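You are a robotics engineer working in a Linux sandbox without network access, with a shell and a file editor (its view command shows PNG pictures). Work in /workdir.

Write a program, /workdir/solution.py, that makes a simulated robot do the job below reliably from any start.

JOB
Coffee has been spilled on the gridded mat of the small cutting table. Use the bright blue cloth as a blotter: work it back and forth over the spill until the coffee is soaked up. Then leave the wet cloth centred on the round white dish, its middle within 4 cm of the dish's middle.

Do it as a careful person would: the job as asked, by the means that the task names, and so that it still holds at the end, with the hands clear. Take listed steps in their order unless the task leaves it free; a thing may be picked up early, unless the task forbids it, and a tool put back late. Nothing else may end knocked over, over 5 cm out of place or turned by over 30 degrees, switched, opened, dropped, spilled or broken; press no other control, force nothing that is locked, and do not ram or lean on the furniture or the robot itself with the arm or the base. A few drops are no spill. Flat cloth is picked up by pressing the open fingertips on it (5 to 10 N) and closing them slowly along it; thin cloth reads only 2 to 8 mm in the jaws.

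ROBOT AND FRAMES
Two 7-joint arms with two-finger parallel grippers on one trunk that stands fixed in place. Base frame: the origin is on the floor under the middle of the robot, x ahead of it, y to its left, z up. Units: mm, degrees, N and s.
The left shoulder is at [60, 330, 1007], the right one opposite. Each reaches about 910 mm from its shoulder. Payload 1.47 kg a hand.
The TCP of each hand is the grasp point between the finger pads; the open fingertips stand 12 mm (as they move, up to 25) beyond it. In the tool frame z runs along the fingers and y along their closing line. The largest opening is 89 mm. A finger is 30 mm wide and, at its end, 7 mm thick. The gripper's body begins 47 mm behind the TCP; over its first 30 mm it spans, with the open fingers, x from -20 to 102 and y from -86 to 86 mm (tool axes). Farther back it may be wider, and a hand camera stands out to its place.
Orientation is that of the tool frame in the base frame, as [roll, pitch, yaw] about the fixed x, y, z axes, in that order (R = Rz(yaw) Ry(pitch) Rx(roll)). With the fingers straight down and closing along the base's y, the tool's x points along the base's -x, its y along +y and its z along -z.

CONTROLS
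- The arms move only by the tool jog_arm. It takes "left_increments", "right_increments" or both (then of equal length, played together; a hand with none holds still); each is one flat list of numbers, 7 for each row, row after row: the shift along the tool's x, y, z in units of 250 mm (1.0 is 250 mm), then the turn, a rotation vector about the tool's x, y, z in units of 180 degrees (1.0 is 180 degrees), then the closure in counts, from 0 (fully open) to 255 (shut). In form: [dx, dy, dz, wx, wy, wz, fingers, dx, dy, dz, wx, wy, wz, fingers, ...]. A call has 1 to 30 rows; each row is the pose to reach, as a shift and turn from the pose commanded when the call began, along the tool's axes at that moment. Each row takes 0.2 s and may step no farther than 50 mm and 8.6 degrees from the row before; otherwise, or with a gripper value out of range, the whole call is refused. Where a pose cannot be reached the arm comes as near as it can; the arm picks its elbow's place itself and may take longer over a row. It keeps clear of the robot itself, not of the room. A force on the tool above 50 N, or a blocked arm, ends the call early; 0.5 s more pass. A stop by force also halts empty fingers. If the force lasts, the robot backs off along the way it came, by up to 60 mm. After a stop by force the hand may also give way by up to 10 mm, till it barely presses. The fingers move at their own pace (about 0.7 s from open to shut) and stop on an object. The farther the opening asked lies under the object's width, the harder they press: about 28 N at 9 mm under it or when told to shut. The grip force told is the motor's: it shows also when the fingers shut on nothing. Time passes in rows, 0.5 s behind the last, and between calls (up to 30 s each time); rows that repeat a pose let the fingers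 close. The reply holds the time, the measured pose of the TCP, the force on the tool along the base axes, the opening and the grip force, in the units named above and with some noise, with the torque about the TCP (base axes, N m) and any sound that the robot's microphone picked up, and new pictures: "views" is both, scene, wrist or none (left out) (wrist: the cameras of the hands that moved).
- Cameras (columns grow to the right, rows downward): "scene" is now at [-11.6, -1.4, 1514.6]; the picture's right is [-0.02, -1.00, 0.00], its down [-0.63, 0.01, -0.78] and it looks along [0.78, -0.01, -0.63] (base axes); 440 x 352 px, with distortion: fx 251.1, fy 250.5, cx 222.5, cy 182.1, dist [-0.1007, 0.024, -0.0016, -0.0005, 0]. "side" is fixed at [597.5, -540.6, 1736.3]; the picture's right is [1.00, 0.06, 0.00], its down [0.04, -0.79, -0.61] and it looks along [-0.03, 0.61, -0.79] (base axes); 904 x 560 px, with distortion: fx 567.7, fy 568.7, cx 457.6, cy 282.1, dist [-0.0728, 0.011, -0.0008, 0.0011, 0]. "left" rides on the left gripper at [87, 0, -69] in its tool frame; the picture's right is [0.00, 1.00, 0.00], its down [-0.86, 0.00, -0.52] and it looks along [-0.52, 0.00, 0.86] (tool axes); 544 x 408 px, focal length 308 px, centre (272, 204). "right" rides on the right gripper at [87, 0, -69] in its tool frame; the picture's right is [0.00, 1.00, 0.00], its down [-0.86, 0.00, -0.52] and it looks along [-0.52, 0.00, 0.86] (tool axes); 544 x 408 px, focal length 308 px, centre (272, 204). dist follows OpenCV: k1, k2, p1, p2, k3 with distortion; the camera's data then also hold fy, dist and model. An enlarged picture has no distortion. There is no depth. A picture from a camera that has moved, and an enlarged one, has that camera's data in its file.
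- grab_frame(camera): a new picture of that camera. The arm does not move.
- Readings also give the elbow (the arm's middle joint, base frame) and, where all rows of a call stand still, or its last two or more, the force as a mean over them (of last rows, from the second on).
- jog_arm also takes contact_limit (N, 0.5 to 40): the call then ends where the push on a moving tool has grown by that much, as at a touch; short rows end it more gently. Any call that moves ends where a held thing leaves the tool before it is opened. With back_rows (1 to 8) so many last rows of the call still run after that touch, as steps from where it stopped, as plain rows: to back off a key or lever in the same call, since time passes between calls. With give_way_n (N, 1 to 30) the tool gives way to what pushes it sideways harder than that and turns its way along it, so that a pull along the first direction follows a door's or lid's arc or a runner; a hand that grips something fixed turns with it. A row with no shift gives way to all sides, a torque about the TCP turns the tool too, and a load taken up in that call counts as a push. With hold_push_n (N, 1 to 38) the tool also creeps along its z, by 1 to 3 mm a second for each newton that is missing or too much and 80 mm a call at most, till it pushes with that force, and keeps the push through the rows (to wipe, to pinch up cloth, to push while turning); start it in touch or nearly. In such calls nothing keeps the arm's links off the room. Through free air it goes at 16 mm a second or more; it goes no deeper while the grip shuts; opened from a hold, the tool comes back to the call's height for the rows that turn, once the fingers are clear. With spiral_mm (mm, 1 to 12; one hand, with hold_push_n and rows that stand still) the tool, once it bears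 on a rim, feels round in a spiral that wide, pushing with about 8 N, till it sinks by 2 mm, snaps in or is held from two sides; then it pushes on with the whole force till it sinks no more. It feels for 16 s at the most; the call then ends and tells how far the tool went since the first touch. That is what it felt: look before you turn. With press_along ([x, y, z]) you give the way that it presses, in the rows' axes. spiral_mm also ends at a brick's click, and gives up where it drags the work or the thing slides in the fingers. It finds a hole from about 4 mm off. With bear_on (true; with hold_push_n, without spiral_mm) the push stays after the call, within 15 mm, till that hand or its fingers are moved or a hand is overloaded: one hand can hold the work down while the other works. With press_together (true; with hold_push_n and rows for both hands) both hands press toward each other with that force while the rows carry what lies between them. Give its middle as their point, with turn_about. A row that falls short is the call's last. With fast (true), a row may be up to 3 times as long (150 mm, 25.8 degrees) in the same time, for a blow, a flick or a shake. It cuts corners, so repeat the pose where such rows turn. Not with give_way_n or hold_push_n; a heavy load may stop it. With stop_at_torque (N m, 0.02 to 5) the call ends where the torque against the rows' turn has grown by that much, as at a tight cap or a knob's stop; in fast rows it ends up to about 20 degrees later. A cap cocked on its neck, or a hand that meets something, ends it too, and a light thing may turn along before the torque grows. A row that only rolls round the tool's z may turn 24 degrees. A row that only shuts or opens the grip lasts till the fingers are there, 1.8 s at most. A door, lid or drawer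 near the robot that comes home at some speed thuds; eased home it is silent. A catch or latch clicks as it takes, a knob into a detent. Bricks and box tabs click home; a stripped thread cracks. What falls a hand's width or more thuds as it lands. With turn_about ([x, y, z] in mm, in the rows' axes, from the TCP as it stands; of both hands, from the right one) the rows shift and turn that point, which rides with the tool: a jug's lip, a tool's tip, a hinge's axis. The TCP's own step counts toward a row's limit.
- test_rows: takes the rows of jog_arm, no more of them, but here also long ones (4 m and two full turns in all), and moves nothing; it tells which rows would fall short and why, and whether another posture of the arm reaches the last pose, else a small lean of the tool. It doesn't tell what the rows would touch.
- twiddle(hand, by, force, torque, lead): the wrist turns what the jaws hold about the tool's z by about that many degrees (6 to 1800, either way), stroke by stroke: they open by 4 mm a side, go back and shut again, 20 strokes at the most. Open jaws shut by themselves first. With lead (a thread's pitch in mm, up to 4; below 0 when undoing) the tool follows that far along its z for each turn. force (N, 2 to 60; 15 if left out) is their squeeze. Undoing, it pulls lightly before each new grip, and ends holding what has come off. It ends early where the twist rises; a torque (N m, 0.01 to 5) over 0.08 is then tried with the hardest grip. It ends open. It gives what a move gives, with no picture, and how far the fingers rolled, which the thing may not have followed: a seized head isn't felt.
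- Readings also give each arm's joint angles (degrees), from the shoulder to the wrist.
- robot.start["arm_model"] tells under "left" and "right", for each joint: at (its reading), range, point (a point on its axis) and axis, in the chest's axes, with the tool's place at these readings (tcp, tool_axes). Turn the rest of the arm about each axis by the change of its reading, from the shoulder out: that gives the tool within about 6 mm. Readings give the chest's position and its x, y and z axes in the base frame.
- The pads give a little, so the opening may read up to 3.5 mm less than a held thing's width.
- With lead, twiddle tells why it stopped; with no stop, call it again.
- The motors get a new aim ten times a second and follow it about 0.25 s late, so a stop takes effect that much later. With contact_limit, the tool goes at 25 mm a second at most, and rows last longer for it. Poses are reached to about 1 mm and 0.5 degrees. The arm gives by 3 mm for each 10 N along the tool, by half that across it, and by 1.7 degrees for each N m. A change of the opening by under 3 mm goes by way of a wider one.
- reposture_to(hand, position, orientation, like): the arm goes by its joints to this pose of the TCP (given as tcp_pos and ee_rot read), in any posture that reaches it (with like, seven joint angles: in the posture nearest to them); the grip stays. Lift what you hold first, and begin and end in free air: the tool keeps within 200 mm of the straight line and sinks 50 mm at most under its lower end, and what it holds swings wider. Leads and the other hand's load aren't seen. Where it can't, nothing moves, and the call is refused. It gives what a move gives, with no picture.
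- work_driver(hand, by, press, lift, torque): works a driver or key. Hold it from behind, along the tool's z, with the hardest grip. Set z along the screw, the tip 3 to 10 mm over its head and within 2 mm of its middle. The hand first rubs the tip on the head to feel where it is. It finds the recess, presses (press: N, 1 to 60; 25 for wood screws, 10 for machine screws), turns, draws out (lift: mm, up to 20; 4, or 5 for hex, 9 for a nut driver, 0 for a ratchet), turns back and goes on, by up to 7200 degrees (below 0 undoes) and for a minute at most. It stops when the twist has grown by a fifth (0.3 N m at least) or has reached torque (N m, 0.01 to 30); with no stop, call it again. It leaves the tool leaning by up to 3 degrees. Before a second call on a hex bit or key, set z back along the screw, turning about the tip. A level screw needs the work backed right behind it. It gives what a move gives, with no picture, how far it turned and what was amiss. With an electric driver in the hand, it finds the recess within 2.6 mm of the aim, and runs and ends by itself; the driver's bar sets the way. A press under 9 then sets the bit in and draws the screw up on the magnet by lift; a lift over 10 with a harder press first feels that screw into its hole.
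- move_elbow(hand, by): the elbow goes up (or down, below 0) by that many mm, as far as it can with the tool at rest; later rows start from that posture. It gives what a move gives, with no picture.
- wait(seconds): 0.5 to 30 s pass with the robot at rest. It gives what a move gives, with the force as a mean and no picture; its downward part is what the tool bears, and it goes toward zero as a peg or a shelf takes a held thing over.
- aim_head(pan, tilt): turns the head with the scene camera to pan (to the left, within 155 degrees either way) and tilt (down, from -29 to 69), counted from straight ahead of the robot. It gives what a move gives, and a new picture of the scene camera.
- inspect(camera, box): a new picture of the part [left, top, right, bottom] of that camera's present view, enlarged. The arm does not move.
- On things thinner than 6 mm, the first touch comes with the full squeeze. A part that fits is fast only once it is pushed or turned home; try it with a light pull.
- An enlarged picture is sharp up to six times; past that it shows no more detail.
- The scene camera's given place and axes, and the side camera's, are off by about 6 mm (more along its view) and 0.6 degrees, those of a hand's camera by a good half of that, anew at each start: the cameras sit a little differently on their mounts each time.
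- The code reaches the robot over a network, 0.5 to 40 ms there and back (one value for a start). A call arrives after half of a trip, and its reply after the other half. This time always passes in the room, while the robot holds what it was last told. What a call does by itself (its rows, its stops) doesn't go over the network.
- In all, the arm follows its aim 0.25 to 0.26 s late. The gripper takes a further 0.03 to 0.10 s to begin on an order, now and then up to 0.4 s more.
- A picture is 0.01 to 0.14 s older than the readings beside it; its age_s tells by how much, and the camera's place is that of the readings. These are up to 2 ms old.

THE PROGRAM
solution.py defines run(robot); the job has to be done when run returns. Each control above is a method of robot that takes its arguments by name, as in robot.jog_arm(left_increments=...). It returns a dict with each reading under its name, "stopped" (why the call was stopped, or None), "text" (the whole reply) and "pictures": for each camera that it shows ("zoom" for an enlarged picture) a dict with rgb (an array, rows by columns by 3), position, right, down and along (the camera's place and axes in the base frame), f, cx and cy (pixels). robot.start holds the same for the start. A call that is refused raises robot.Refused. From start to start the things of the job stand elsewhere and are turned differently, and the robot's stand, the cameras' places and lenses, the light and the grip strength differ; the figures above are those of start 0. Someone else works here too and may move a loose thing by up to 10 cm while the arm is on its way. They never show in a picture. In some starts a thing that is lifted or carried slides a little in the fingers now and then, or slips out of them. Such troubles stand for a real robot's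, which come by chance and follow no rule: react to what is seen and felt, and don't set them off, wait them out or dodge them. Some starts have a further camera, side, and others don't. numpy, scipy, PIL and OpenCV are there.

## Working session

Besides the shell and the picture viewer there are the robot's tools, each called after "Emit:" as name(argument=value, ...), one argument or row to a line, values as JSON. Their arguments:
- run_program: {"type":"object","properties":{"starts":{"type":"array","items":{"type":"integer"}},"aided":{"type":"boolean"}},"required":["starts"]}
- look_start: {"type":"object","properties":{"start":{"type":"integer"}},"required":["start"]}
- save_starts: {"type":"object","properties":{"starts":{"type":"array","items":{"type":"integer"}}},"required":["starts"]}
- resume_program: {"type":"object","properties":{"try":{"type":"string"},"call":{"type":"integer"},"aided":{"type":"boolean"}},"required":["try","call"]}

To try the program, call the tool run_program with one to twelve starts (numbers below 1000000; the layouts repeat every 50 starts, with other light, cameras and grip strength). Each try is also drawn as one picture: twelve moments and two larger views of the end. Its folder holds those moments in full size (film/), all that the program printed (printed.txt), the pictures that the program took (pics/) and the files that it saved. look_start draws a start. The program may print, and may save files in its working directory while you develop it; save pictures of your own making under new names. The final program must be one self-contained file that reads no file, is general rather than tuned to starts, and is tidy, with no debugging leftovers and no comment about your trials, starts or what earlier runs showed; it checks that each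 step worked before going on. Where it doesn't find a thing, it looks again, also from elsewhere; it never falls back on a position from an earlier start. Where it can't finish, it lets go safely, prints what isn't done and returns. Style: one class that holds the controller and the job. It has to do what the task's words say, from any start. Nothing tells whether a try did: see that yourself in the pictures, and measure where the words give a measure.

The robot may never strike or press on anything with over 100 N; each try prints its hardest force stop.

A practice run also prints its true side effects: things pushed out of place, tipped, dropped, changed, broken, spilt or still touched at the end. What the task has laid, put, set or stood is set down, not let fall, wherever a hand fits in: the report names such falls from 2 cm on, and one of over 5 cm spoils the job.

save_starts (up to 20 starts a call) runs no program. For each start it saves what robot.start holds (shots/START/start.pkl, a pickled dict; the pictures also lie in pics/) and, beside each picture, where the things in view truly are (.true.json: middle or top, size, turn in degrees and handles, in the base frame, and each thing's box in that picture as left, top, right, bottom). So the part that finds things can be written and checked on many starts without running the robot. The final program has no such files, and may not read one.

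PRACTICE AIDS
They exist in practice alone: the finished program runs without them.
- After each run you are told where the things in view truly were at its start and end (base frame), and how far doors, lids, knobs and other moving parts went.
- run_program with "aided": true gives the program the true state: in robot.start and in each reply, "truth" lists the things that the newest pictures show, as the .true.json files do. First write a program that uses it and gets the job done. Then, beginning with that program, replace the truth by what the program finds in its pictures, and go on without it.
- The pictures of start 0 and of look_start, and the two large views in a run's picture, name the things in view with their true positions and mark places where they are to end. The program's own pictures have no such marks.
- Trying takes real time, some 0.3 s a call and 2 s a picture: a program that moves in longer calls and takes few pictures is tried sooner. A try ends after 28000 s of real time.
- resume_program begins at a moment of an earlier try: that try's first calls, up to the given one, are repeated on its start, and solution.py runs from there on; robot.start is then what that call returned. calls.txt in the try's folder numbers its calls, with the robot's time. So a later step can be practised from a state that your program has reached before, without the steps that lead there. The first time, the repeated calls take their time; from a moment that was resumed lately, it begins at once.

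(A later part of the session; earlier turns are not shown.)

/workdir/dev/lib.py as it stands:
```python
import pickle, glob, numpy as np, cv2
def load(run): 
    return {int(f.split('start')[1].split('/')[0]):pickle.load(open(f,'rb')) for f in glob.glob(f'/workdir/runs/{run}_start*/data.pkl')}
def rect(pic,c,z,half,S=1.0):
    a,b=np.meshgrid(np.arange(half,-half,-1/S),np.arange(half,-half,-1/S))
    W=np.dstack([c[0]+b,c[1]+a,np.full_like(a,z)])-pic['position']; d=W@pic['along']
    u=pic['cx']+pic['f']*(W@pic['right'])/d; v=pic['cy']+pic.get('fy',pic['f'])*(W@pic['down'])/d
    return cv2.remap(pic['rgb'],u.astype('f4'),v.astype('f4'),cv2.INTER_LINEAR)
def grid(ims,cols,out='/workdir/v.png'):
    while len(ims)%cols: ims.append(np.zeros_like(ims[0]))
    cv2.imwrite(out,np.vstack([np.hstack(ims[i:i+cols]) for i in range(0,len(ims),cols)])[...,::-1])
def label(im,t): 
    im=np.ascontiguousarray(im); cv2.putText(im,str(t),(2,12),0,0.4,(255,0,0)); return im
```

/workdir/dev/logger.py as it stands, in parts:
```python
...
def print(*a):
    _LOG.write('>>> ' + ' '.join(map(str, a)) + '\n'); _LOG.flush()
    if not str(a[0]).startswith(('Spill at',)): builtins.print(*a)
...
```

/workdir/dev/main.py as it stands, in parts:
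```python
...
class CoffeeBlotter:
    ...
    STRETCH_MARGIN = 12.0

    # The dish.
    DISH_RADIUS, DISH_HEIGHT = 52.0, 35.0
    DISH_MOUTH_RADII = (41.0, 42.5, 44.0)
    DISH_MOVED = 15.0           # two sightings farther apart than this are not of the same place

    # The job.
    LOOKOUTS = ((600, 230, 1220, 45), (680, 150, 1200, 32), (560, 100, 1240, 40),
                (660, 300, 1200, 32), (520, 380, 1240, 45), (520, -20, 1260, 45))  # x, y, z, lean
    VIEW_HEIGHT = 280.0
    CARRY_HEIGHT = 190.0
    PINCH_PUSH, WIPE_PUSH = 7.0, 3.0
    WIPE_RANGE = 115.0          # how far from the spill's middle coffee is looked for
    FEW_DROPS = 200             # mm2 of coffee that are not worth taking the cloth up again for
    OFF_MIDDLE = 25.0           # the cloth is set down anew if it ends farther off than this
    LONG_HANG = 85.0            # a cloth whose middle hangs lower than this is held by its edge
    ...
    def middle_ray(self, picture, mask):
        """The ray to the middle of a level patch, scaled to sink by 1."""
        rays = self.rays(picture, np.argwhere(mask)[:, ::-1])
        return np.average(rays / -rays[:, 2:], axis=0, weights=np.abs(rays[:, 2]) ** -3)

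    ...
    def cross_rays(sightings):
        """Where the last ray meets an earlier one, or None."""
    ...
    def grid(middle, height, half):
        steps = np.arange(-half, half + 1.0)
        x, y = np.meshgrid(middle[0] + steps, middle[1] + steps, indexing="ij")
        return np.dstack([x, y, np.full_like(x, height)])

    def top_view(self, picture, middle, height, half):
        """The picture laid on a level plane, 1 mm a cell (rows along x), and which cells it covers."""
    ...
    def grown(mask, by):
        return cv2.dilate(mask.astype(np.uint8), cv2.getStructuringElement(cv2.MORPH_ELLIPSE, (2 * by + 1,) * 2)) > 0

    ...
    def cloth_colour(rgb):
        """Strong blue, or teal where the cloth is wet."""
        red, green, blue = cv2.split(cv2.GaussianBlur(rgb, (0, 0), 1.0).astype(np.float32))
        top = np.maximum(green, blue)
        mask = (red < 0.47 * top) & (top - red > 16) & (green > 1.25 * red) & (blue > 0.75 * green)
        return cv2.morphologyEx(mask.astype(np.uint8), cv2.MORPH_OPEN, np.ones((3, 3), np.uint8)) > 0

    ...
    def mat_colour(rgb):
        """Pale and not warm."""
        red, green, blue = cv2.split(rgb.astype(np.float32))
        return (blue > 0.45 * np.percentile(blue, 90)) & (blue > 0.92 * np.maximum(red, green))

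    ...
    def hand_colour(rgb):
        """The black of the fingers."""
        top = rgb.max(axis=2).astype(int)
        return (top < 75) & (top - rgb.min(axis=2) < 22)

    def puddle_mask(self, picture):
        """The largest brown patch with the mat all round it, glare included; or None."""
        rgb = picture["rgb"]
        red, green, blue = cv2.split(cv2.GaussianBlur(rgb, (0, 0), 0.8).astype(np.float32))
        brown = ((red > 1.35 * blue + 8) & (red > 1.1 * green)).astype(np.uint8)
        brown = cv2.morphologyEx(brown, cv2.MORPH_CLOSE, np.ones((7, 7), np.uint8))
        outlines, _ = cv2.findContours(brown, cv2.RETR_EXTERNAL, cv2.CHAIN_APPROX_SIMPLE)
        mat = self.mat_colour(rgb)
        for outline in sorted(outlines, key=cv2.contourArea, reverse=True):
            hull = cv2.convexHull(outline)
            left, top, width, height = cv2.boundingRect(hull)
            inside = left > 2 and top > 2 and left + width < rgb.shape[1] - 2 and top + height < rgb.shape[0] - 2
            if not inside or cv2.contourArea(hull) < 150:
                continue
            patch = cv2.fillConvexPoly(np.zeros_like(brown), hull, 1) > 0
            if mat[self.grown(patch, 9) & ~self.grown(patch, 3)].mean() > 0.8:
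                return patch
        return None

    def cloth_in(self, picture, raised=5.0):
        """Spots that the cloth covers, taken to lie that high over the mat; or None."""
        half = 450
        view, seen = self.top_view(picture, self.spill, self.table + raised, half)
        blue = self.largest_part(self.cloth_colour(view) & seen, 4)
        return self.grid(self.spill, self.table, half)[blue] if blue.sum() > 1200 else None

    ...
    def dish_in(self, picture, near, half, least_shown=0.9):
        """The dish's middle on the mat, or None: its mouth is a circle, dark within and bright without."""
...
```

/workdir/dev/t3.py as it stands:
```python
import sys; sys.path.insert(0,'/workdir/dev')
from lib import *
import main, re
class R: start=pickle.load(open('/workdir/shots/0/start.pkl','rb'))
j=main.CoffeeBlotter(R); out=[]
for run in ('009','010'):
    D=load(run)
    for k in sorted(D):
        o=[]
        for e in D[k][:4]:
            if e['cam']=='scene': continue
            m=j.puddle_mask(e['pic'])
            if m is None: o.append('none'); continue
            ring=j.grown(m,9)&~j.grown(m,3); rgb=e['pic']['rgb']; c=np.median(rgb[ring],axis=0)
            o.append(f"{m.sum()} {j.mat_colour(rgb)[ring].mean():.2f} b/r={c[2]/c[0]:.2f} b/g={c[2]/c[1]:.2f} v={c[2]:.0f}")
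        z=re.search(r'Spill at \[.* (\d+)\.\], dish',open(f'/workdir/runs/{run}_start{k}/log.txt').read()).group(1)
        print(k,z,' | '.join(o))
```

View /workdir/v.png

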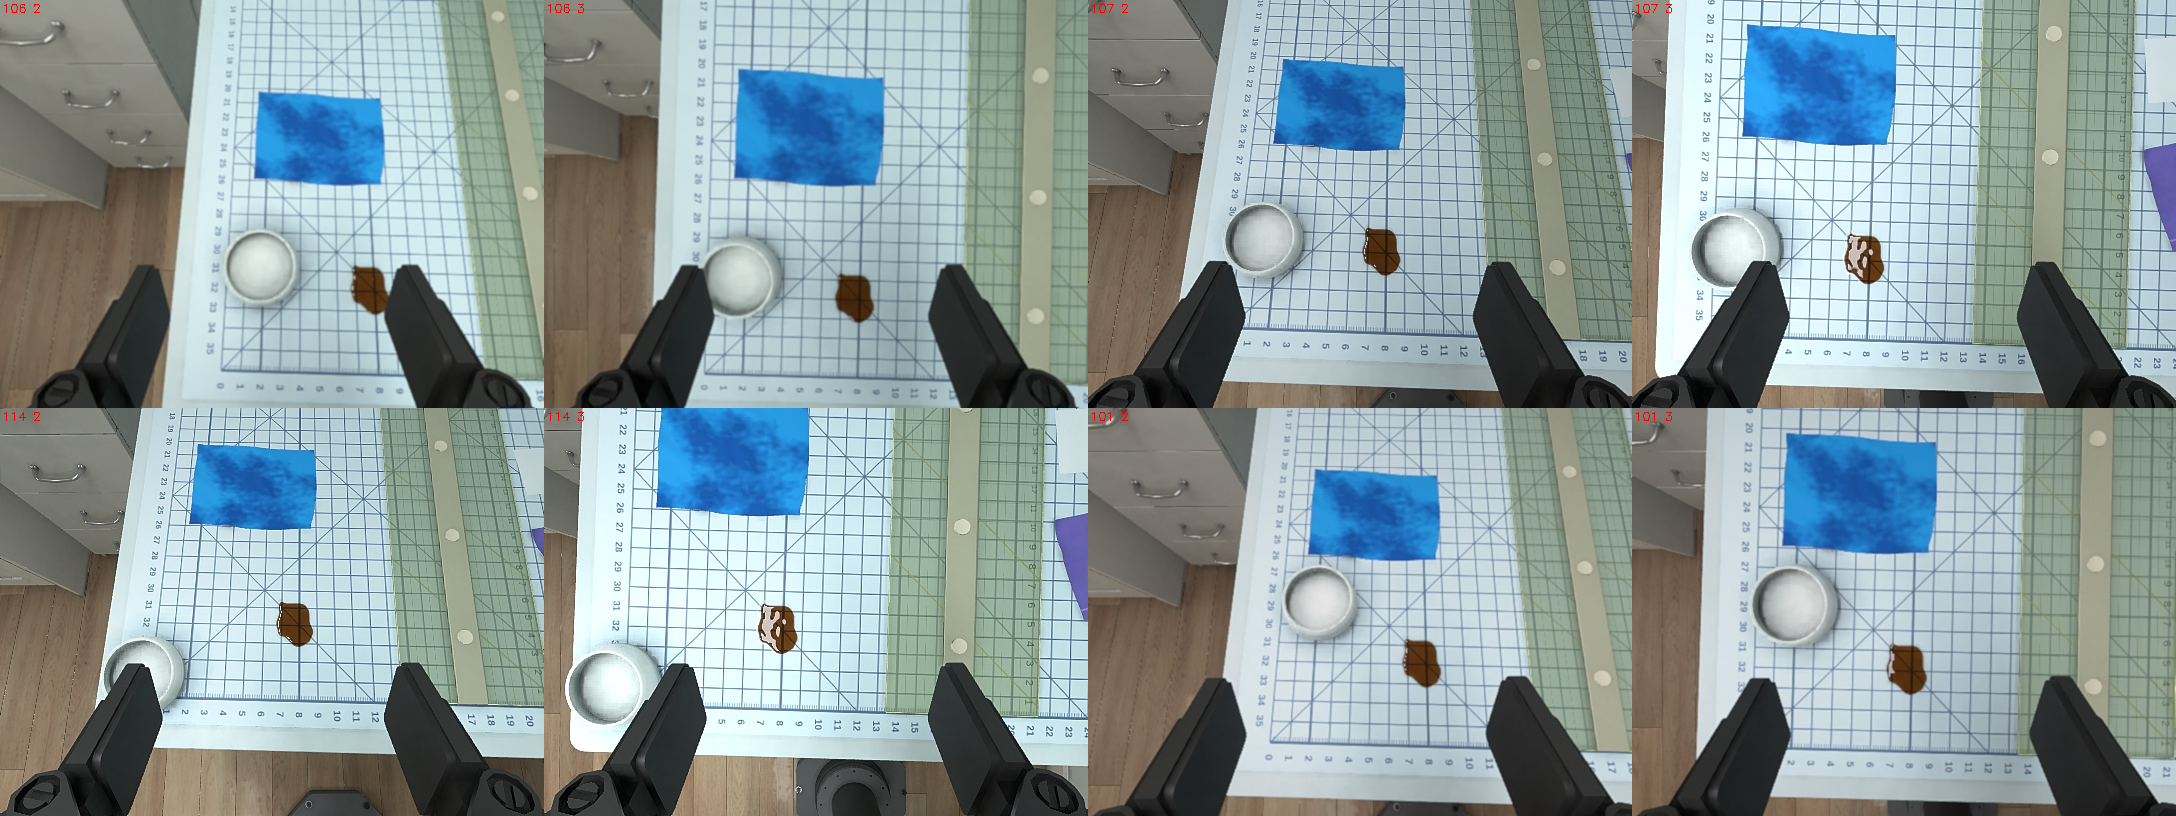

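```bash
cd /workdir && python3 dev/t3.py; python3 - <<'E'
import sys; sys.path.insert(0,'dev')
from lib import *
import main
class R: start=pickle.load(open('/workdir/shots/0/start.pkl','rb'))
j=main.CoffeeBlotter(R)
D=load('010'); ims=[]
for k in (106,107,114,101):
    for e in D[k][:2]:
        rgb=e['pic']['rgb']; m=j.mat_colour(rgb); o=rgb.copy(); o[~m]=(o[~m]*0.4).astype('u1')+np.array([100,0,0],'u1')
        ims.append(label(o,f"{k} {e['n']}"))
grid(ims,4)
E
```

```text
50 903 1300 1.00 b/r=1.21 b/g=1.07 v=211 | 1418 1.00 b/r=1.20 b/g=1.07 v=229 | 4325 1.00 b/r=1.23 b/g=1.07 v=222
52 907 1141 1.00 b/r=1.17 b/g=1.05 v=216 | 1377 1.00 b/r=1.21 b/g=1.06 v=216 | 4542 1.00 b/r=1.11 b/g=1.02 v=182
58 899 1192 1.00 b/r=1.22 b/g=1.04 v=255 | 1305 1.00 b/r=1.25 b/g=1.06 v=254 | 4475 1.00 b/r=1.15 b/g=1.02 v=175
60 901 1287 1.00 b/r=1.25 b/g=1.06 v=246 | 1370 0.99 b/r=1.25 b/g=1.06 v=218 | 4439 1.00 b/r=1.25 b/g=1.07 v=193
61 901 1249 1.00 b/r=1.12 b/g=1.03 v=238 | 1377 1.00 b/r=1.13 b/g=1.03 v=223 | 4462 1.00 b/r=1.16 b/g=1.04 v=191
65 901 1209 1.00 b/r=1.22 b/g=1.06 v=233 | 1308 1.00 b/r=1.22 b/g=1.06 v=247 | 4480 1.00 b/r=1.22 b/g=1.05 v=186
66 905 1412 1.00 b/r=1.18 b/g=1.04 v=205 | 1368 0.97 b/r=1.17 b/g=1.04 v=206 | 4418 1.00 b/r=1.16 b/g=1.03 v=192
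68 904 1227 1.00 b/r=1.18 b/g=1.04 v=227 | 1337 0.98 b/r=1.17 b/g=1.04 v=230 | 4521 1.00 b/r=1.30 b/g=1.10 v=227
101 902 1282 1.00 b/r=1.14 b/g=1.04 v=218 | 1377 1.00 b/r=1.14 b/g=1.04 v=212 | 4219 1.00 b/r=1.27 b/g=1.09 v=201
103 899 1243 1.00 b/r=1.21 b/g=1.05 v=217 | 1333 0.99 b/r=1.22 b/g=1.06 v=209 | 4685 1.00 b/r=1.21 b/g=1.06 v=182
104 903 1226 1.00 b/r=1.22 b/g=1.05 v=241 | 1413 1.00 b/r=1.24 b/g=1.06 v=230 | 4671 1.00 b/r=1.18 b/g=1.02 v=167
105 901 1425 0.99 b/r=1.21 b/g=1.05 v=192 | 1476 0.99 b/r=1.21 b/g=1.06 v=226 | 4645 1.00 b/r=1.21 b/g=1.07 v=191
106 899 1289 0.80 b/r=1.16 b/g=1.02 v=214 | 1318 1.00 b/r=1.17 b/g=1.03 v=184 | 4642 1.00 b/r=1.32 b/g=1.08 v=183
107 901 1275 1.00 b/r=1.16 b/g=1.04 v=204 | 1154 0.86 b/r=1.15 b/g=1.04 v=248 | 4447 1.00 b/r=1.22 b/g=1.06 v=208
109 901 1199 1.00 b/r=1.11 b/g=1.00 v=255 | 1438 1.00 b/r=1.22 b/g=1.06 v=238 | 4517 1.00 b/r=1.18 b/g=1.05 v=187
112 901 1261 1.00 b/r=1.20 b/g=1.05 v=255 | 1353 1.00 b/r=1.22 b/g=1.06 v=247 | 4359 1.00 b/r=1.23 b/g=1.07 v=168
113 901 1254 1.00 b/r=1.18 b/g=1.04 v=238 | 1335 0.99 b/r=1.18 b/g=1.04 v=218 | 4229 1.00 b/r=1.23 b/g=1.04 v=205
114 896 1140 1.00 b/r=1.15 b/g=1.03 v=236 | 1026 0.87 b/r=1.13 b/g=1.02 v=254 | 4360 1.00 b/r=1.19 b/g=1.05 v=208
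117 901 1137 1.00 b/r=1.16 b/g=1.03 v=238 | 1403 1.00 b/r=1.19 b/g=1.04 v=236 | 4159 1.00 b/r=1.33 b/g=1.10 v=193
119 901 1216 1.00 b/r=1.15 b/g=1.03 v=242 | 1394 1.00 b/r=1.17 b/g=1.04 v=224 | 4422 1.00 b/r=1.18 b/g=1.04 v=169
```

View /workdir/v.png

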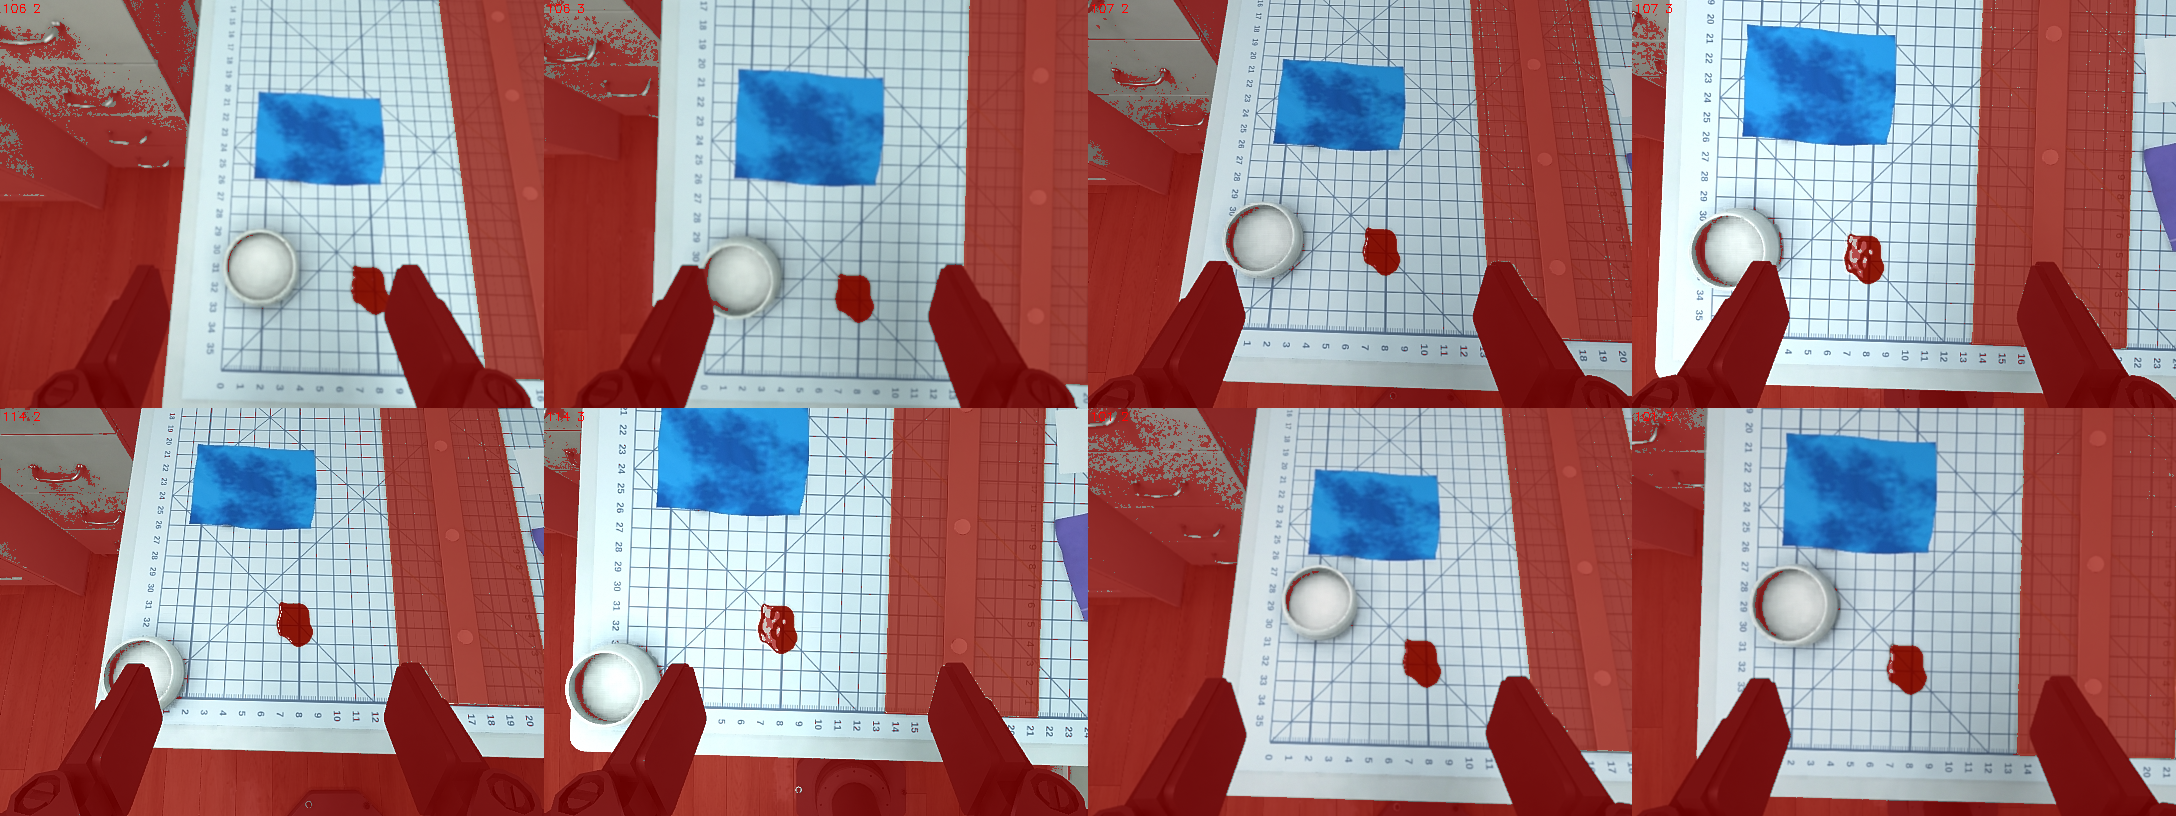

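```bash
cd /workdir && python3 - <<'E'
s=open('dev/main.py').read()
old=s[s.index('    def puddle_mask('):s.index('    def cloth_in(')]
new='''    def puddle_mask(self, picture):
        """The largest brown patch with the mat all round it, its pale glare included; or None."""
        rgb = picture["rgb"]
        red, green, blue = cv2.split(cv2.GaussianBlur(rgb, (0, 0), 0.8).astype(np.float32))
        brown = (red > 1.35 * blue + 8) & (red > 1.1 * green)
        warm = cv2.morphologyEx((red > 1.06 * blue).astype(np.uint8), cv2.MORPH_CLOSE, np.ones((5, 5), np.uint8))
        outlines, _ = cv2.findContours(warm, cv2.RETR_LIST, cv2.CHAIN_APPROX_SIMPLE)
        mat = self.mat_colour(rgb)
        for outline in sorted(outlines, key=cv2.contourArea, reverse=True):
            left, top, width, height = cv2.boundingRect(outline)
            inside = left > 2 and top > 2 and left + width < rgb.shape[1] - 2 and top + height < rgb.shape[0] - 2
            if not inside or cv2.contourArea(outline) < 150:
                continue
            patch = cv2.fillConvexPoly(np.zeros_like(warm), cv2.convexHull(outline), 1) > 0
            if brown[patch].mean() > 0.1 and mat[self.grown(patch, 8) & ~self.grown(patch, 3)].mean() > 0.88:
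                return patch
        return None

'''
open('dev/main.py','w').write(s.replace(old,new))
E
cat > dev/t4.py <<'E'
import sys; sys.path.insert(0,'/workdir/dev')
from lib import *
import main
class R: start=pickle.load(open('/workdir/shots/0/start.pkl','rb'))
j=main.CoffeeBlotter(R); ims=[]
for run in sys.argv[1:]:
    D=load(run)
    for k in sorted(D):
        o=[]; S=[]
        for e in D[k][:4]:
            if e['cam']=='scene' or 'survey' not in e['tag']: continue
            m=j.puddle_mask(e['pic']); rgb=e['pic']['rgb']
            if m is None: o.append('none'); continue
            ring=j.grown(m,8)&~j.grown(m,3)
            red, green, blue = cv2.split(cv2.GaussianBlur(rgb, (0, 0), 0.8).astype(np.float32))
            br=((red > 1.35 * blue + 8) & (red > 1.1 * green))[m].mean()
            o.append(f"{m.sum()} {j.mat_colour(rgb)[ring].mean():.2f} br={br:.2f}")
            if e['cam']=='left': S.append((e['pic']['position'],j.middle_ray(e['pic'],m)))
            c=np.argwhere(m).mean(0).astype(int); v=rgb.copy(); v[j.grown(m,1)&~m]=(0,255,0)
            ims.append(label(cv2.resize(np.pad(v,((60,60),(60,60),(0,0)))[c[0]:c[0]+120,c[1]:c[1]+120],(140,140)),k))
        p=j.cross_rays(S) if len(S)>1 else None
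        print(k,None if p is None else p.round(),' | '.join(o))
grid(ims,12)
E
python3 dev/t4.py 009 010
```

```text
50 [650. 150. 903.] 1426 1.00 br=0.86 | 1580 1.00 br=0.81 | 4573 1.00 br=0.85
52 [700. 101. 906.] 1267 1.00 br=0.85 | 1520 1.00 br=0.85 | 4836 1.00 br=0.88
58 [654. 150. 900.] 1307 1.00 br=0.86 | 1437 1.00 br=0.82 | 4783 1.00 br=0.87
60 [646. 149. 900.] 1388 1.00 br=0.86 | 1548 0.99 br=0.80 | 4669 1.00 br=0.86
61 [656. 151. 900.] 1404 1.00 br=0.84 | 1570 1.00 br=0.79 | 4732 1.00 br=0.88
65 [650. 153. 902.] 1308 1.00 br=0.87 | 1476 1.00 br=0.80 | 4752 1.00 br=0.85
66 [597. 202. 904.] 1552 1.00 br=0.84 | 1565 1.00 br=0.66 | 4702 1.00 br=0.89
68 [646. 202. 902.] 1364 1.00 br=0.84 | 1511 1.00 br=0.51 | 4758 1.00 br=0.84
101 [650. 146. 902.] 1433 1.00 br=0.84 | 1583 1.00 br=0.79 | 4483 1.00 br=0.84
103 [643. 149. 900.] 1369 1.00 br=0.85 | 1513 1.00 br=0.81 | 4962 1.00 br=0.85
104 [656.  98. 903.] 1358 1.00 br=0.86 | 1536 1.00 br=0.87 | 4999 1.00 br=0.85
105 [598. 151. 900.] 1542 0.99 br=0.87 | 1599 0.99 br=0.87 | 4883 1.00 br=0.87
106 None none | 1476 1.00 br=0.84 | 4931 1.00 br=0.78
107 [653. 200. 902.] 1418 1.00 br=0.83 | 1575 1.00 br=0.55 | 4700 1.00 br=0.87
109 [699. 104. 902.] 1325 1.00 br=0.85 | 1573 1.00 br=0.86 | 4781 1.00 br=0.87
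112 [648. 151. 901.] 1384 1.00 br=0.85 | 1520 1.00 br=0.80 | 4652 1.00 br=0.84
113 [647. 151. 902.] 1390 1.00 br=0.85 | 1548 1.00 br=0.80 | 4503 1.00 br=0.85
114 [703. 201. 901.] 1272 1.00 br=0.83 | 1552 1.00 br=0.54 | 4620 1.00 br=0.87
117 [698. 106. 901.] 1255 1.00 br=0.85 | 1549 1.00 br=0.85 | 4413 1.00 br=0.81
119 [652.  97. 901.] 1350 1.00 br=0.85 | 1533 1.00 br=0.86 | 4714 1.00 br=0.85
```

View /workdir/v.png

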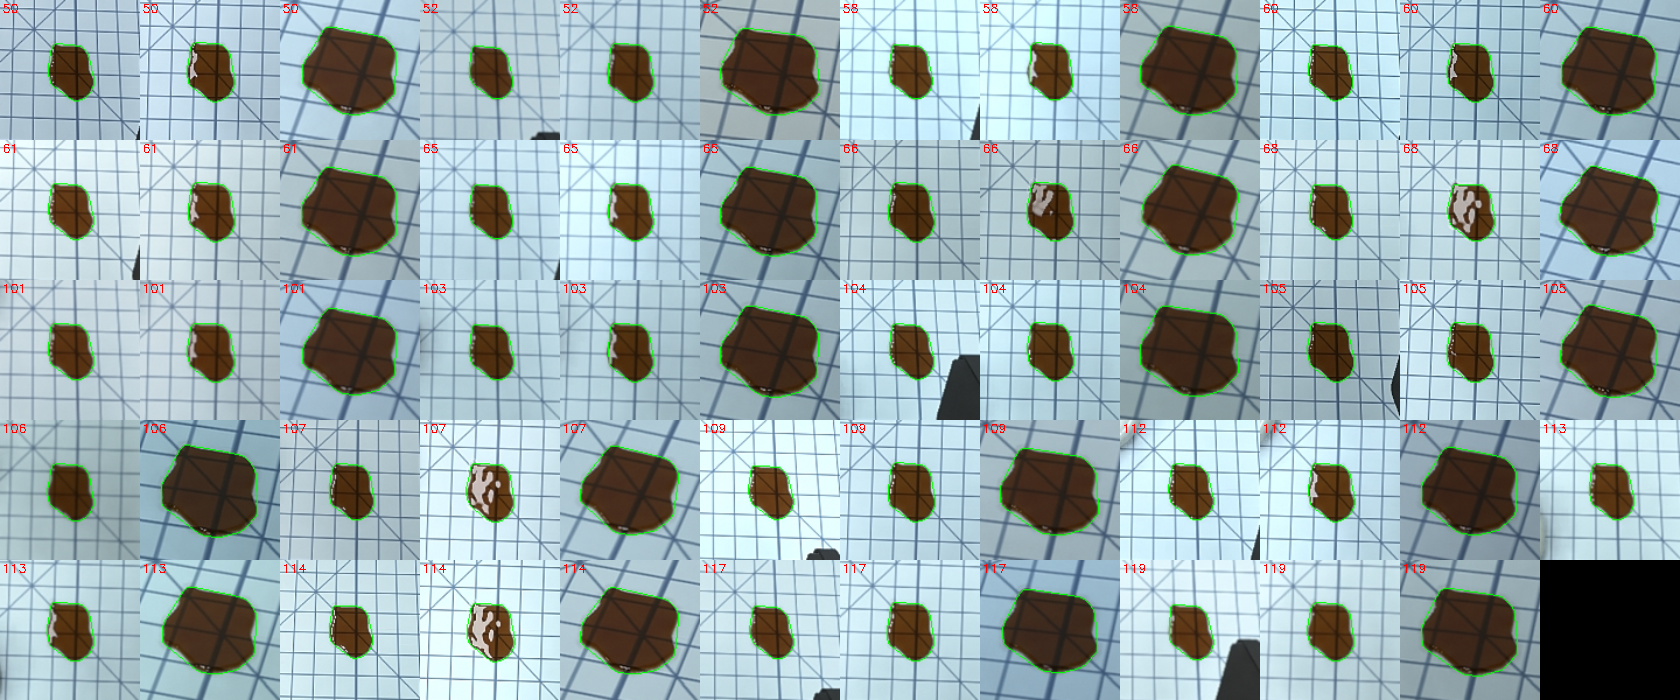

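```bash
cd /workdir && sed -i 's/LOOKOUTS = ((600, 230, 1220, 45)/LOOKOUTS = ((570, 200, 1220, 45)/' dev/main.py && cat dev/main.py dev/logger.py > solution.py && python3 -c "import solution" && rm -f log.txt
```

```text
(no output)
```

Emit:
run_program(
  starts=[150,152,156,164],
  aided=true,
)

```text
start 150: the program ran to its end; ended at 148 s after 100 calls; force stops 0; side effects: none; picture: runs/011_start150/film.png
truly, at the start (base frame, mm): blue batik piece middle [875.0, 210.0, 903.0]; pin dish middle [674.0, 324.0, 919.0], turned -131.0 degrees
truly, at the end (base frame, mm): blue batik piece middle [621.0, 178.0, 910.0]; pin dish middle [674.0, 324.0, 919.0], turned -131.0 degrees; green quilting ruler middle [842.0, -100.0, 905.0], turned 178.0 degrees
Trying again: the dish has been moved
Trying again: the dish has been moved
Trying again: the dish has been moved
Trying again: the dish has been moved
Trying again: the dish has been moved
Trying again: the dish has been moved
Trying again: the dish has been moved
Trying again: the dish has been moved
Stopped: the dish has been moved
Not done: the coffee is not all soaked up.
Not done: the cloth is not centred on the dish.

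start 152: the program ran to its end; ended at 93 s after 44 calls; force stops 0; side effects: none; picture: runs/011_start152/film.png
truly, at the start (base frame, mm): blue batik piece middle [925.0, 160.0, 903.0]; pin dish middle [772.0, 306.0, 919.0], turned 17.0 degrees
truly, at the end (base frame, mm): blue batik piece middle [773.0, 300.0, 929.0]; pin dish middle [772.0, 306.0, 919.0], turned 17.0 degrees
After round 1: 0 mm2 of drops, 0 mm2 of film.
The cloth's middle lies 21 mm from the dish's.
After round 1: 0 mm2 of drops, 0 mm2 of film.
Done: the coffee is soaked up and the cloth lies centred on the dish.

start 156: the program ran to its end; ended at 110 s after 53 calls; force stops 0; side effects: none; picture: runs/011_start156/film.png
truly, at the start (base frame, mm): blue batik piece middle [825.0, 160.0, 903.0]; pin dish middle [630.0, 249.0, 919.0], turned -129.0 degrees
truly, at the end (base frame, mm): blue batik piece middle [629.0, 247.0, 931.0]; pin dish middle [630.0, 249.0, 919.0], turned -129.0 degrees
After round 1: 169 mm2 of drops, 1757 mm2 of film.
After round 2: 0 mm2 of drops, 0 mm2 of film.
The cloth's middle lies 3 mm from the dish's.
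After round 2: 0 mm2 of drops, 0 mm2 of film.
Done: the coffee is soaked up and the cloth lies centred on the dish.

start 164: the program ran to its end; ended at 136 s after 65 calls; force stops 0; side effects: none; picture: runs/011_start164/film.png
truly, at the start (base frame, mm): blue batik piece middle [925.0, 260.0, 903.0]; pin dish middle [628.0, 403.0, 919.0], turned 172.0 degrees
truly, at the end (base frame, mm): blue batik piece middle [619.0, 412.0, 931.0]; pin dish middle [628.0, 403.0, 919.0], turned 172.0 degrees
After round 1: 447 mm2 of drops, 1709 mm2 of film.
After round 2: 0 mm2 of drops, 460 mm2 of film.
After round 3: 0 mm2 of drops, 0 mm2 of film.
The cloth's middle lies 12 mm from the dish's.
After round 3: 0 mm2 of drops, 0 mm2 of film.
Done: the coffee is soaked up and the cloth lies centred on the dish.
```

```bash
cd /workdir && head -48 runs/011_start150/log.txt; python3 - <<'E'
import sys; sys.path.insert(0,'dev')
from lib import *
import main
class R: start=pickle.load(open('/workdir/shots/0/start.pkl','rb'))
j=main.CoffeeBlotter(R); j.table=902
D=load('011'); ims=[]
for e in D[150][:22]:
    if 'dish_by_head' in e['tag']:
        d=j.dish_in(e['pic'],np.array([674,324,902.]),130); print(e['n'],e['tag'],d,j.dish_score)
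        ims.append(label(cv2.resize(e['pic']['rgb'],(440,352)),f"{e['n']} {e['tag']}"))
grid(ims,4)
E
```

```text
1 [5] move<survey p=[420, 230, 1201] lean=-0 Fz=0.6 w=88.8 gf=0.0 blue=[875, 210, 903] pin =[674, 324, 919]  
2 [9] move<survey p=[570, 199, 1218] lean=45 Fz=0.6 w=88.8 gf=0.1 blue=[875, 210, 903] pin =[674, 324, 919]  
3 [11] move<survey p=[678, 151, 1201] lean=32 Fz=0.5 w=88.8 gf=0.1 blue=[875, 210, 903] pin =[674, 324, 919]  
4 [13] aim_head_at_spill<survey p=[678, 151, 1201] lean=32 Fz=0.3 w=88.8 gf=0.1 blue=[875, 210, 903] pin =[674, 324, 919]  
5 inspect zoom<aim_head_at_spill<survey blue=[875, 210, 903] pin =[674, 324, 919]
>>> Spill at [651. 150. 901.], dish at [676. 325. 901.].
6 [19] move<look_down<search_cloth<pick_up_cloth p=[771, 226, 1181] lean=31 Fz=0.0 w=88.8 gf=0.1 blue=[875, 210, 903] pin =[674, 324, 919]  
7 [23] move<pick_up_cloth p=[835, 217, 1027] lean=32 Fz=1.6 w=88.8 gf=0.1 blue=[875, 210, 903] pin =[674, 324, 919]  
8 [25] move<pick_up_cloth p=[861, 209, 982] lean=32 Fz=0.6 w=88.8 gf=0.0 blue=[875, 210, 903] pin =[674, 324, 919]  
9 [26] move<pick_up_cloth p=[877, 213, 939] lean=32 Fz=-0.3 w=88.8 gf=0.0 blue=[875, 210, 903] pin =[674, 324, 919]  
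10 [28] feel_down<pick_up_cloth p=[877, 212, 921] lean=32 Fz=1.1 w=88.8 gf=0.4 blue=[875, 210, 903] pin =[674, 324, 919] STOP stopped in row 7 (left hand): the force on the tool changed by as much as was asked; the c 
11 grab_frame hand_picture<pick_up_cloth blue=[875, 210, 903] pin =[674, 324, 919]
12 [39] press<pick_up_cloth p=[878, 212, 932] lean=33 Fz=7.5 w=2.5 gf=23.8 blue=[882, 212, 909] pin =[674, 324, 919]  
13 [42] move<rise<pick_up_cloth p=[835, 219, 1084] lean=32 Fz=0.2 w=2.5 gf=24.3 blue=[839, 220, 1041] pin =[674, 324, 919]  
14 [44] move<hover<hold_aside p=[709, 86, 1092] lean=15 Fz=-0.5 w=2.5 gf=24.1 blue=[703, 92, 1049] pin =[674, 324, 919]  
15 inspect zoom<dish_by_head<hold_aside blue=[703, 92, 1049] pin =[674, 324, 919]
16 inspect zoom<cloth_hang blue=[703, 92, 1049] pin =[674, 324, 919]
17 [46] move<wipe p=[645, 123, 1052] lean=15 Fz=1.0 w=2.5 gf=24.0 blue=[639, 128, 1009] pin =[674, 324, 919]  
18 inspect zoom<dish_by_head<expect_dish<wipe blue=[639, 128, 1009] pin =[674, 324, 919]
19 [49] move<wipe p=[645, 122, 945] lean=15 Fz=-0.1 w=2.5 gf=24.1 blue=[638, 126, 917] pin =[674, 324, 919]  
20 [50] feel_down<wipe p=[646, 123, 933] lean=15 Fz=1.9 w=2.5 gf=24.0 blue=[638, 126, 912] pin =[674, 324, 919] STOP stopped in row 6 (left hand): the force on the tool changed by as much as was asked; the c 
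21 inspect zoom<dish_by_head<expect_dish<wipe blue=[638, 126, 912] pin =[674, 324, 919]
>>> Trying again: the dish has been moved
22 [53] move<rise p=[646, 123, 1091] lean=15 Fz=-0.6 w=2.5 gf=23.5 blue=[639, 127, 1049] pin =[674, 324, 919]  
23 [55] move<hover<hold_aside p=[712, 86, 1093] lean=15 Fz=0.4 w=2.5 gf=23.8 blue=[705, 90, 1050] pin =[674, 324, 919]  
24 inspect zoom<dish_by_head<hold_aside blue=[705, 90, 1051] pin =[674, 324, 919]
25 inspect zoom<cloth_hang blue=[705, 89, 1050] pin =[674, 324, 919]
26 [56] move<wipe p=[645, 124, 1052] lean=15 Fz=0.1 w=2.5 gf=23.7 blue=[639, 128, 1010] pin =[674, 324, 919]  
27 inspect zoom<dish_by_head<expect_dish<wipe blue=[639, 128, 1010] pin =[674, 324, 919]
28 [59] move<wipe p=[646, 123, 944] lean=15 Fz=-0.4 w=2.5 gf=23.9 blue=[641, 132, 916] pin =[674, 324, 919]  
29 [60] feel_down<wipe p=[646, 122, 933] lean=15 Fz=1.4 w=2.5 gf=23.7 blue=[640, 131, 912] pin =[674, 324, 919] STOP stopped in row 5 (left hand): the force on the tool changed by as much as was asked; the c 
30 inspect zoom<dish_by_head<expect_dish<wipe blue=[640, 131, 912] pin =[674, 324, 919]
>>> Trying again: the dish has been moved
31 [63] move<rise p=[644, 125, 1092] lean=15 Fz=0.0 w=2.5 gf=24.1 blue=[638, 129, 1049] pin =[674, 324, 919]  
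32 [65] move<hover<hold_aside p=[709, 85, 1093] lean=15 Fz=1.4 w=2.5 gf=23.7 blue=[703, 89, 1051] pin =[674, 324, 919]  
33 inspect zoom<dish_by_head<hold_aside blue=[703, 89, 1051] pin =[674, 324, 919]
34 inspect zoom<cloth_hang blue=[703, 89, 1050] pin =[674, 324, 919]
35 [67] move<wipe p=[646, 124, 1050] lean=15 Fz=-0.3 w=2.5 gf=23.7 blue=[640, 128, 1007] pin =[674, 324, 919]  
36 inspect zoom<dish_by_head<expect_dish<wipe blue=[640, 128, 1007] pin =[674, 324, 919]
37 [69] move<wipe p=[645, 124, 945] lean=15 Fz=-0.5 w=2.5 gf=23.8 blue=[640, 135, 917] pin =[674, 324, 919]  
38 [71] feel_down<wipe p=[647, 123, 932] lean=15 Fz=1.2 w=2.5 gf=23.9 blue=[640, 133, 912] pin =[674, 324, 919] STOP stopped in row 6 (left hand): the force on the tool changed by as much as was asked; the c 
39 inspect zoom<dish_by_head<expect_dish<wipe blue=[640, 133, 912] pin =[674, 324, 919]
>>> Trying again: the dish has been moved
40 [74] move<rise p=[647, 123, 1092] lean=15 Fz=0.4 w=2.5 gf=24.3 blue=[640, 126, 1049] pin =[674, 324, 919]  
41 [75] move<hover<hold_aside p=[709, 83, 1091] lean=15 Fz=-0.6 w=2.5 gf=23.3 blue=[702, 86, 1048] pin =[674, 324, 919]  
42 inspect zoom<dish_by_head<hold_aside blue=[702, 86, 1049] pin =[674, 324, 919]
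43 inspect zoom<cloth_hang blue=[702, 85, 1049] pin =[674, 324, 919]
44 [77] move<wipe p=[643, 127, 1051] lean=15 Fz=-0.7 w=2.5 gf=24.1 blue=[637, 130, 1008] pin =[674, 324, 919]  
15 zoom<dish_by_head<hold_aside [663. 322. 902.] 0.6516545887212156
18 zoom<dish_by_head<expect_dish<wipe [663. 322. 902.] 0.64652169035838
21 zoom<dish_by_head<expect_dish<wipe [780. 281. 902.] 0.5453740835618365
24 zoom<dish_by_head<hold_aside [663. 321. 902.] 0.6458294811764395
27 zoom<dish_by_head<expect_dish<wipe [663. 322. 902.] 0.6414099606720555
30 zoom<dish_by_head<expect_dish<wipe [777. 281. 902.] 0.5363304687404841
33 zoom<dish_by_head<hold_aside [663. 322. 902.] 0.6430309189061808
36 zoom<dish_by_head<expect_dish<wipe [663. 322. 902.] 0.6427646397767167
39 zoom<dish_by_head<expect_dish<wipe [777. 284. 902.] 0.5176913792435335
42 zoom<dish_by_head<hold_aside [663. 322. 902.] 0.6677798869290275
45 zoom<dish_by_head<expect_dish<wipe [663. 322. 902.] 0.6364444351096481
```

View /workdir/v.png

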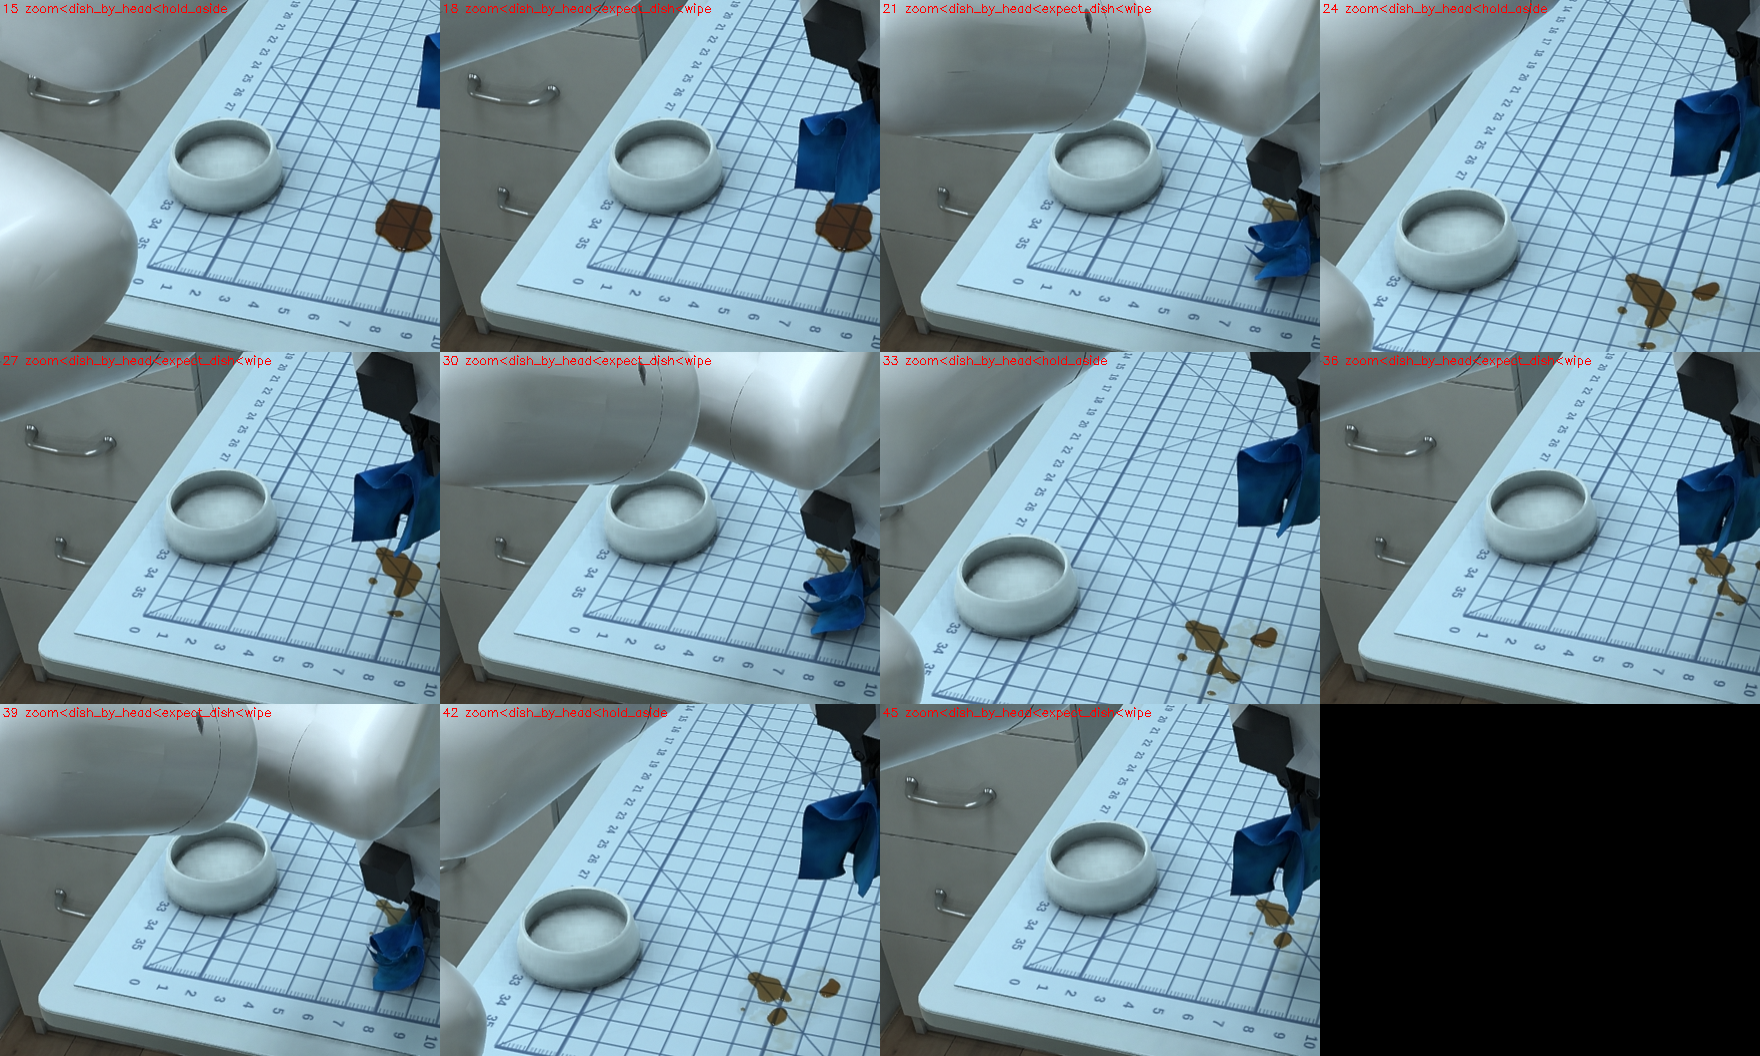

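```bash
cd /workdir && cat dev/t2.py; ls shots/0; cat shots/0/pics/*scene.true.json | head -40; nproc
```

```text
import sys; sys.path.insert(0,'/workdir/dev')
from lib import *
import main, time
class R: start=pickle.load(open('/workdir/shots/0/start.pkl','rb'))
D=load('008')
res={}
for k in sorted(D):
    j=main.CoffeeBlotter(R); j.table=902.
    d=np.array(D[k][1]['truth']['pin dish']['centre']); d[2]=902
    E={e['tag']:e for e in D[k]}
    for t in ('lookout','survey','zoom0','beside','zbeside','overdish','zover','low','final','zfinal','hover','lifted','check0'):
        q=j.dish_in(E[t]['pic'],d,200); sc=j.dish_score
        res.setdefault(t,[]).append(f'{sc:.2f}'+('' if q is None else f'/{j.apart(q,d):.0f}'))
    q=j.dish_in(E['final']['pic'],d,60,0.45)
    res.setdefault('finalpart',[]).append(f'{j.dish_score:.2f}'+('' if q is None else f'/{j.apart(q,d):.0f}'))
    for t in ('lookout','survey','final'):
        q=j.dish_in(E[t]['pic'],d+[0,-330,0],200)
        res.setdefault('none'+t,[]).append(f'{j.dish_score:.2f}')
    # hang
    e=E['zover']; pic=e['pic']; tcp=e['pose'][0]
    j.expect_cloth=lambda:None; j.pose=lambda:(tcp,None); j.zoom=lambda a,b:pic
    res.setdefault('hang',[]).append(f"{j.cloth_hang():.0f}/{tcp[2]-e['truth']['blue batik piece']['centre'][2]:.0f}")
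for t,v in res.items(): print(t.ljust(12),' '.join(x.ljust(8) for x in v))
pics
start.pkl
{"time_s": 0.0, "things": [{"name": "blue batik piece", "centre": [875.0, 210.0, 903.0], "corners": [[943.0, 110.0, 902.0], [954.0, 304.0, 906.0], [808.0, 311.0, 902.0], [798.0, 121.0, 903.0]], "top_z": 907.0, "box": [145, 151, 196, 172]}, {"name": "pin dish", "centre": [674.0, 324.0, 919.0], "size": [104.0, 104.0, 35.0], "yaw": -131.0, "tilt": 0, "foot_top_z": [902.0, 937.0], "box": [123, 183, 147, 202]}]}2
```

```bash
cd /workdir && cat > dev/t5.py <<'E'
import sys; sys.path.insert(0,'/workdir/dev')
from lib import *
import main, re, json
from scipy.signal import fftconvolve
class R: start=pickle.load(open('/workdir/shots/0/start.pkl','rb'))
j=main.CoffeeBlotter(R); j.table=902.
def dish_of(k):
    for f in glob.glob(f'/workdir/shots/{k%50}/pics/*.true.json'):
        for t in json.load(open(f))['things']:
            if t['name']=='pin dish': return np.array([*t['centre'][:2],902.])
def prep(pic,near,half):
    view, seen = j.top_view(pic, near, 937., half+50)
    shown = ~j.grown(~seen | j.cloth_colour(view) | j.hand_colour(view), 4)
    return view,shown
def score(view,shown,hp=0,eps=0.008,least=0.9,blur=1.2):
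    L=np.log(view.mean(axis=2, dtype=np.float32) + 10)
    light = cv2.GaussianBlur(L, (0, 0), blur)
    if hp: light=light-cv2.GaussianBlur(L,(0,0),hp)
    sx, sy = np.gradient(light)
    w = shown / (np.hypot(sx, sy) + eps)
    x, y = np.mgrid[-48:49, -48:49]; d = np.hypot(x, y) + 1e-9
    best = np.zeros(light.shape)
    for radius in (41,42.5,44):
        ring = np.exp(-0.5 * (d - radius) ** 2); ring /= ring.sum()
        o = -(fftconvolve(sx*w, (ring*x/d).astype('f4'), "same") + fftconvolve(sy*w, (ring*y/d).astype('f4'), "same"))
        best = np.maximum(best, o / np.maximum(fftconvolve(shown.astype('f4'), ring.astype('f4'), "same"), least))
    return best
if __name__=='__main__':
    V={'cur':{},'hp4':dict(hp=4),'hp7':dict(hp=7),'hp4e':dict(hp=4,eps=0.004)}
    out=[]
    for run in ('008','009','010','011'):
        D=load(run)
        for k in sorted(D):
            d=dish_of(k)
            for e in D[k][:26 if k==150 else 99]:
                if e['cam'] not in ('zoom','left'): continue
                view,shown=prep(e['pic'],d,200); x,y=np.mgrid[-250:251,-250:251]; dist=np.hypot(x,y)
                r={}
                for n,kw in V.items():
                    b=score(view,shown,**kw); r[n]=(b[dist<25].max(),b[dist>35].max())
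                out.append((run,k,e.get('n'),e['cam'],e['tag'],r))
    pickle.dump(out,open('/workdir/dev/t5.pkl','wb'))
E
time python3 dev/t5.py && python3 - <<'E'
import pickle,numpy as np
o=pickle.load(open('/workdir/dev/t5.pkl','rb'))
for cam in ('left','zoom'):
    S=[x for x in o if x[3]==cam]
    P=[x for x in S if x[5]['cur'][0]>0.55]
    print(cam,len(S),len(P))
    for n in S[0][5]:
        print(' ',n,'true',np.percentile([x[5][n][0] for x in P],[0,2,10,50,90]).round(2),'false',np.percentile([x[5][n][1] for x in S],[50,90,98,100]).round(2))
E
```

```text
Traceback (most recent call last):
  File "/workdir/dev/t5.py", line 36, in <module>
    if e['cam'] not in ('zoom','left'): continue
       ~^^^^^^^
KeyError: 'cam'

real	0m9.295s
user	0m1.323s
sys	0m7.822s
```

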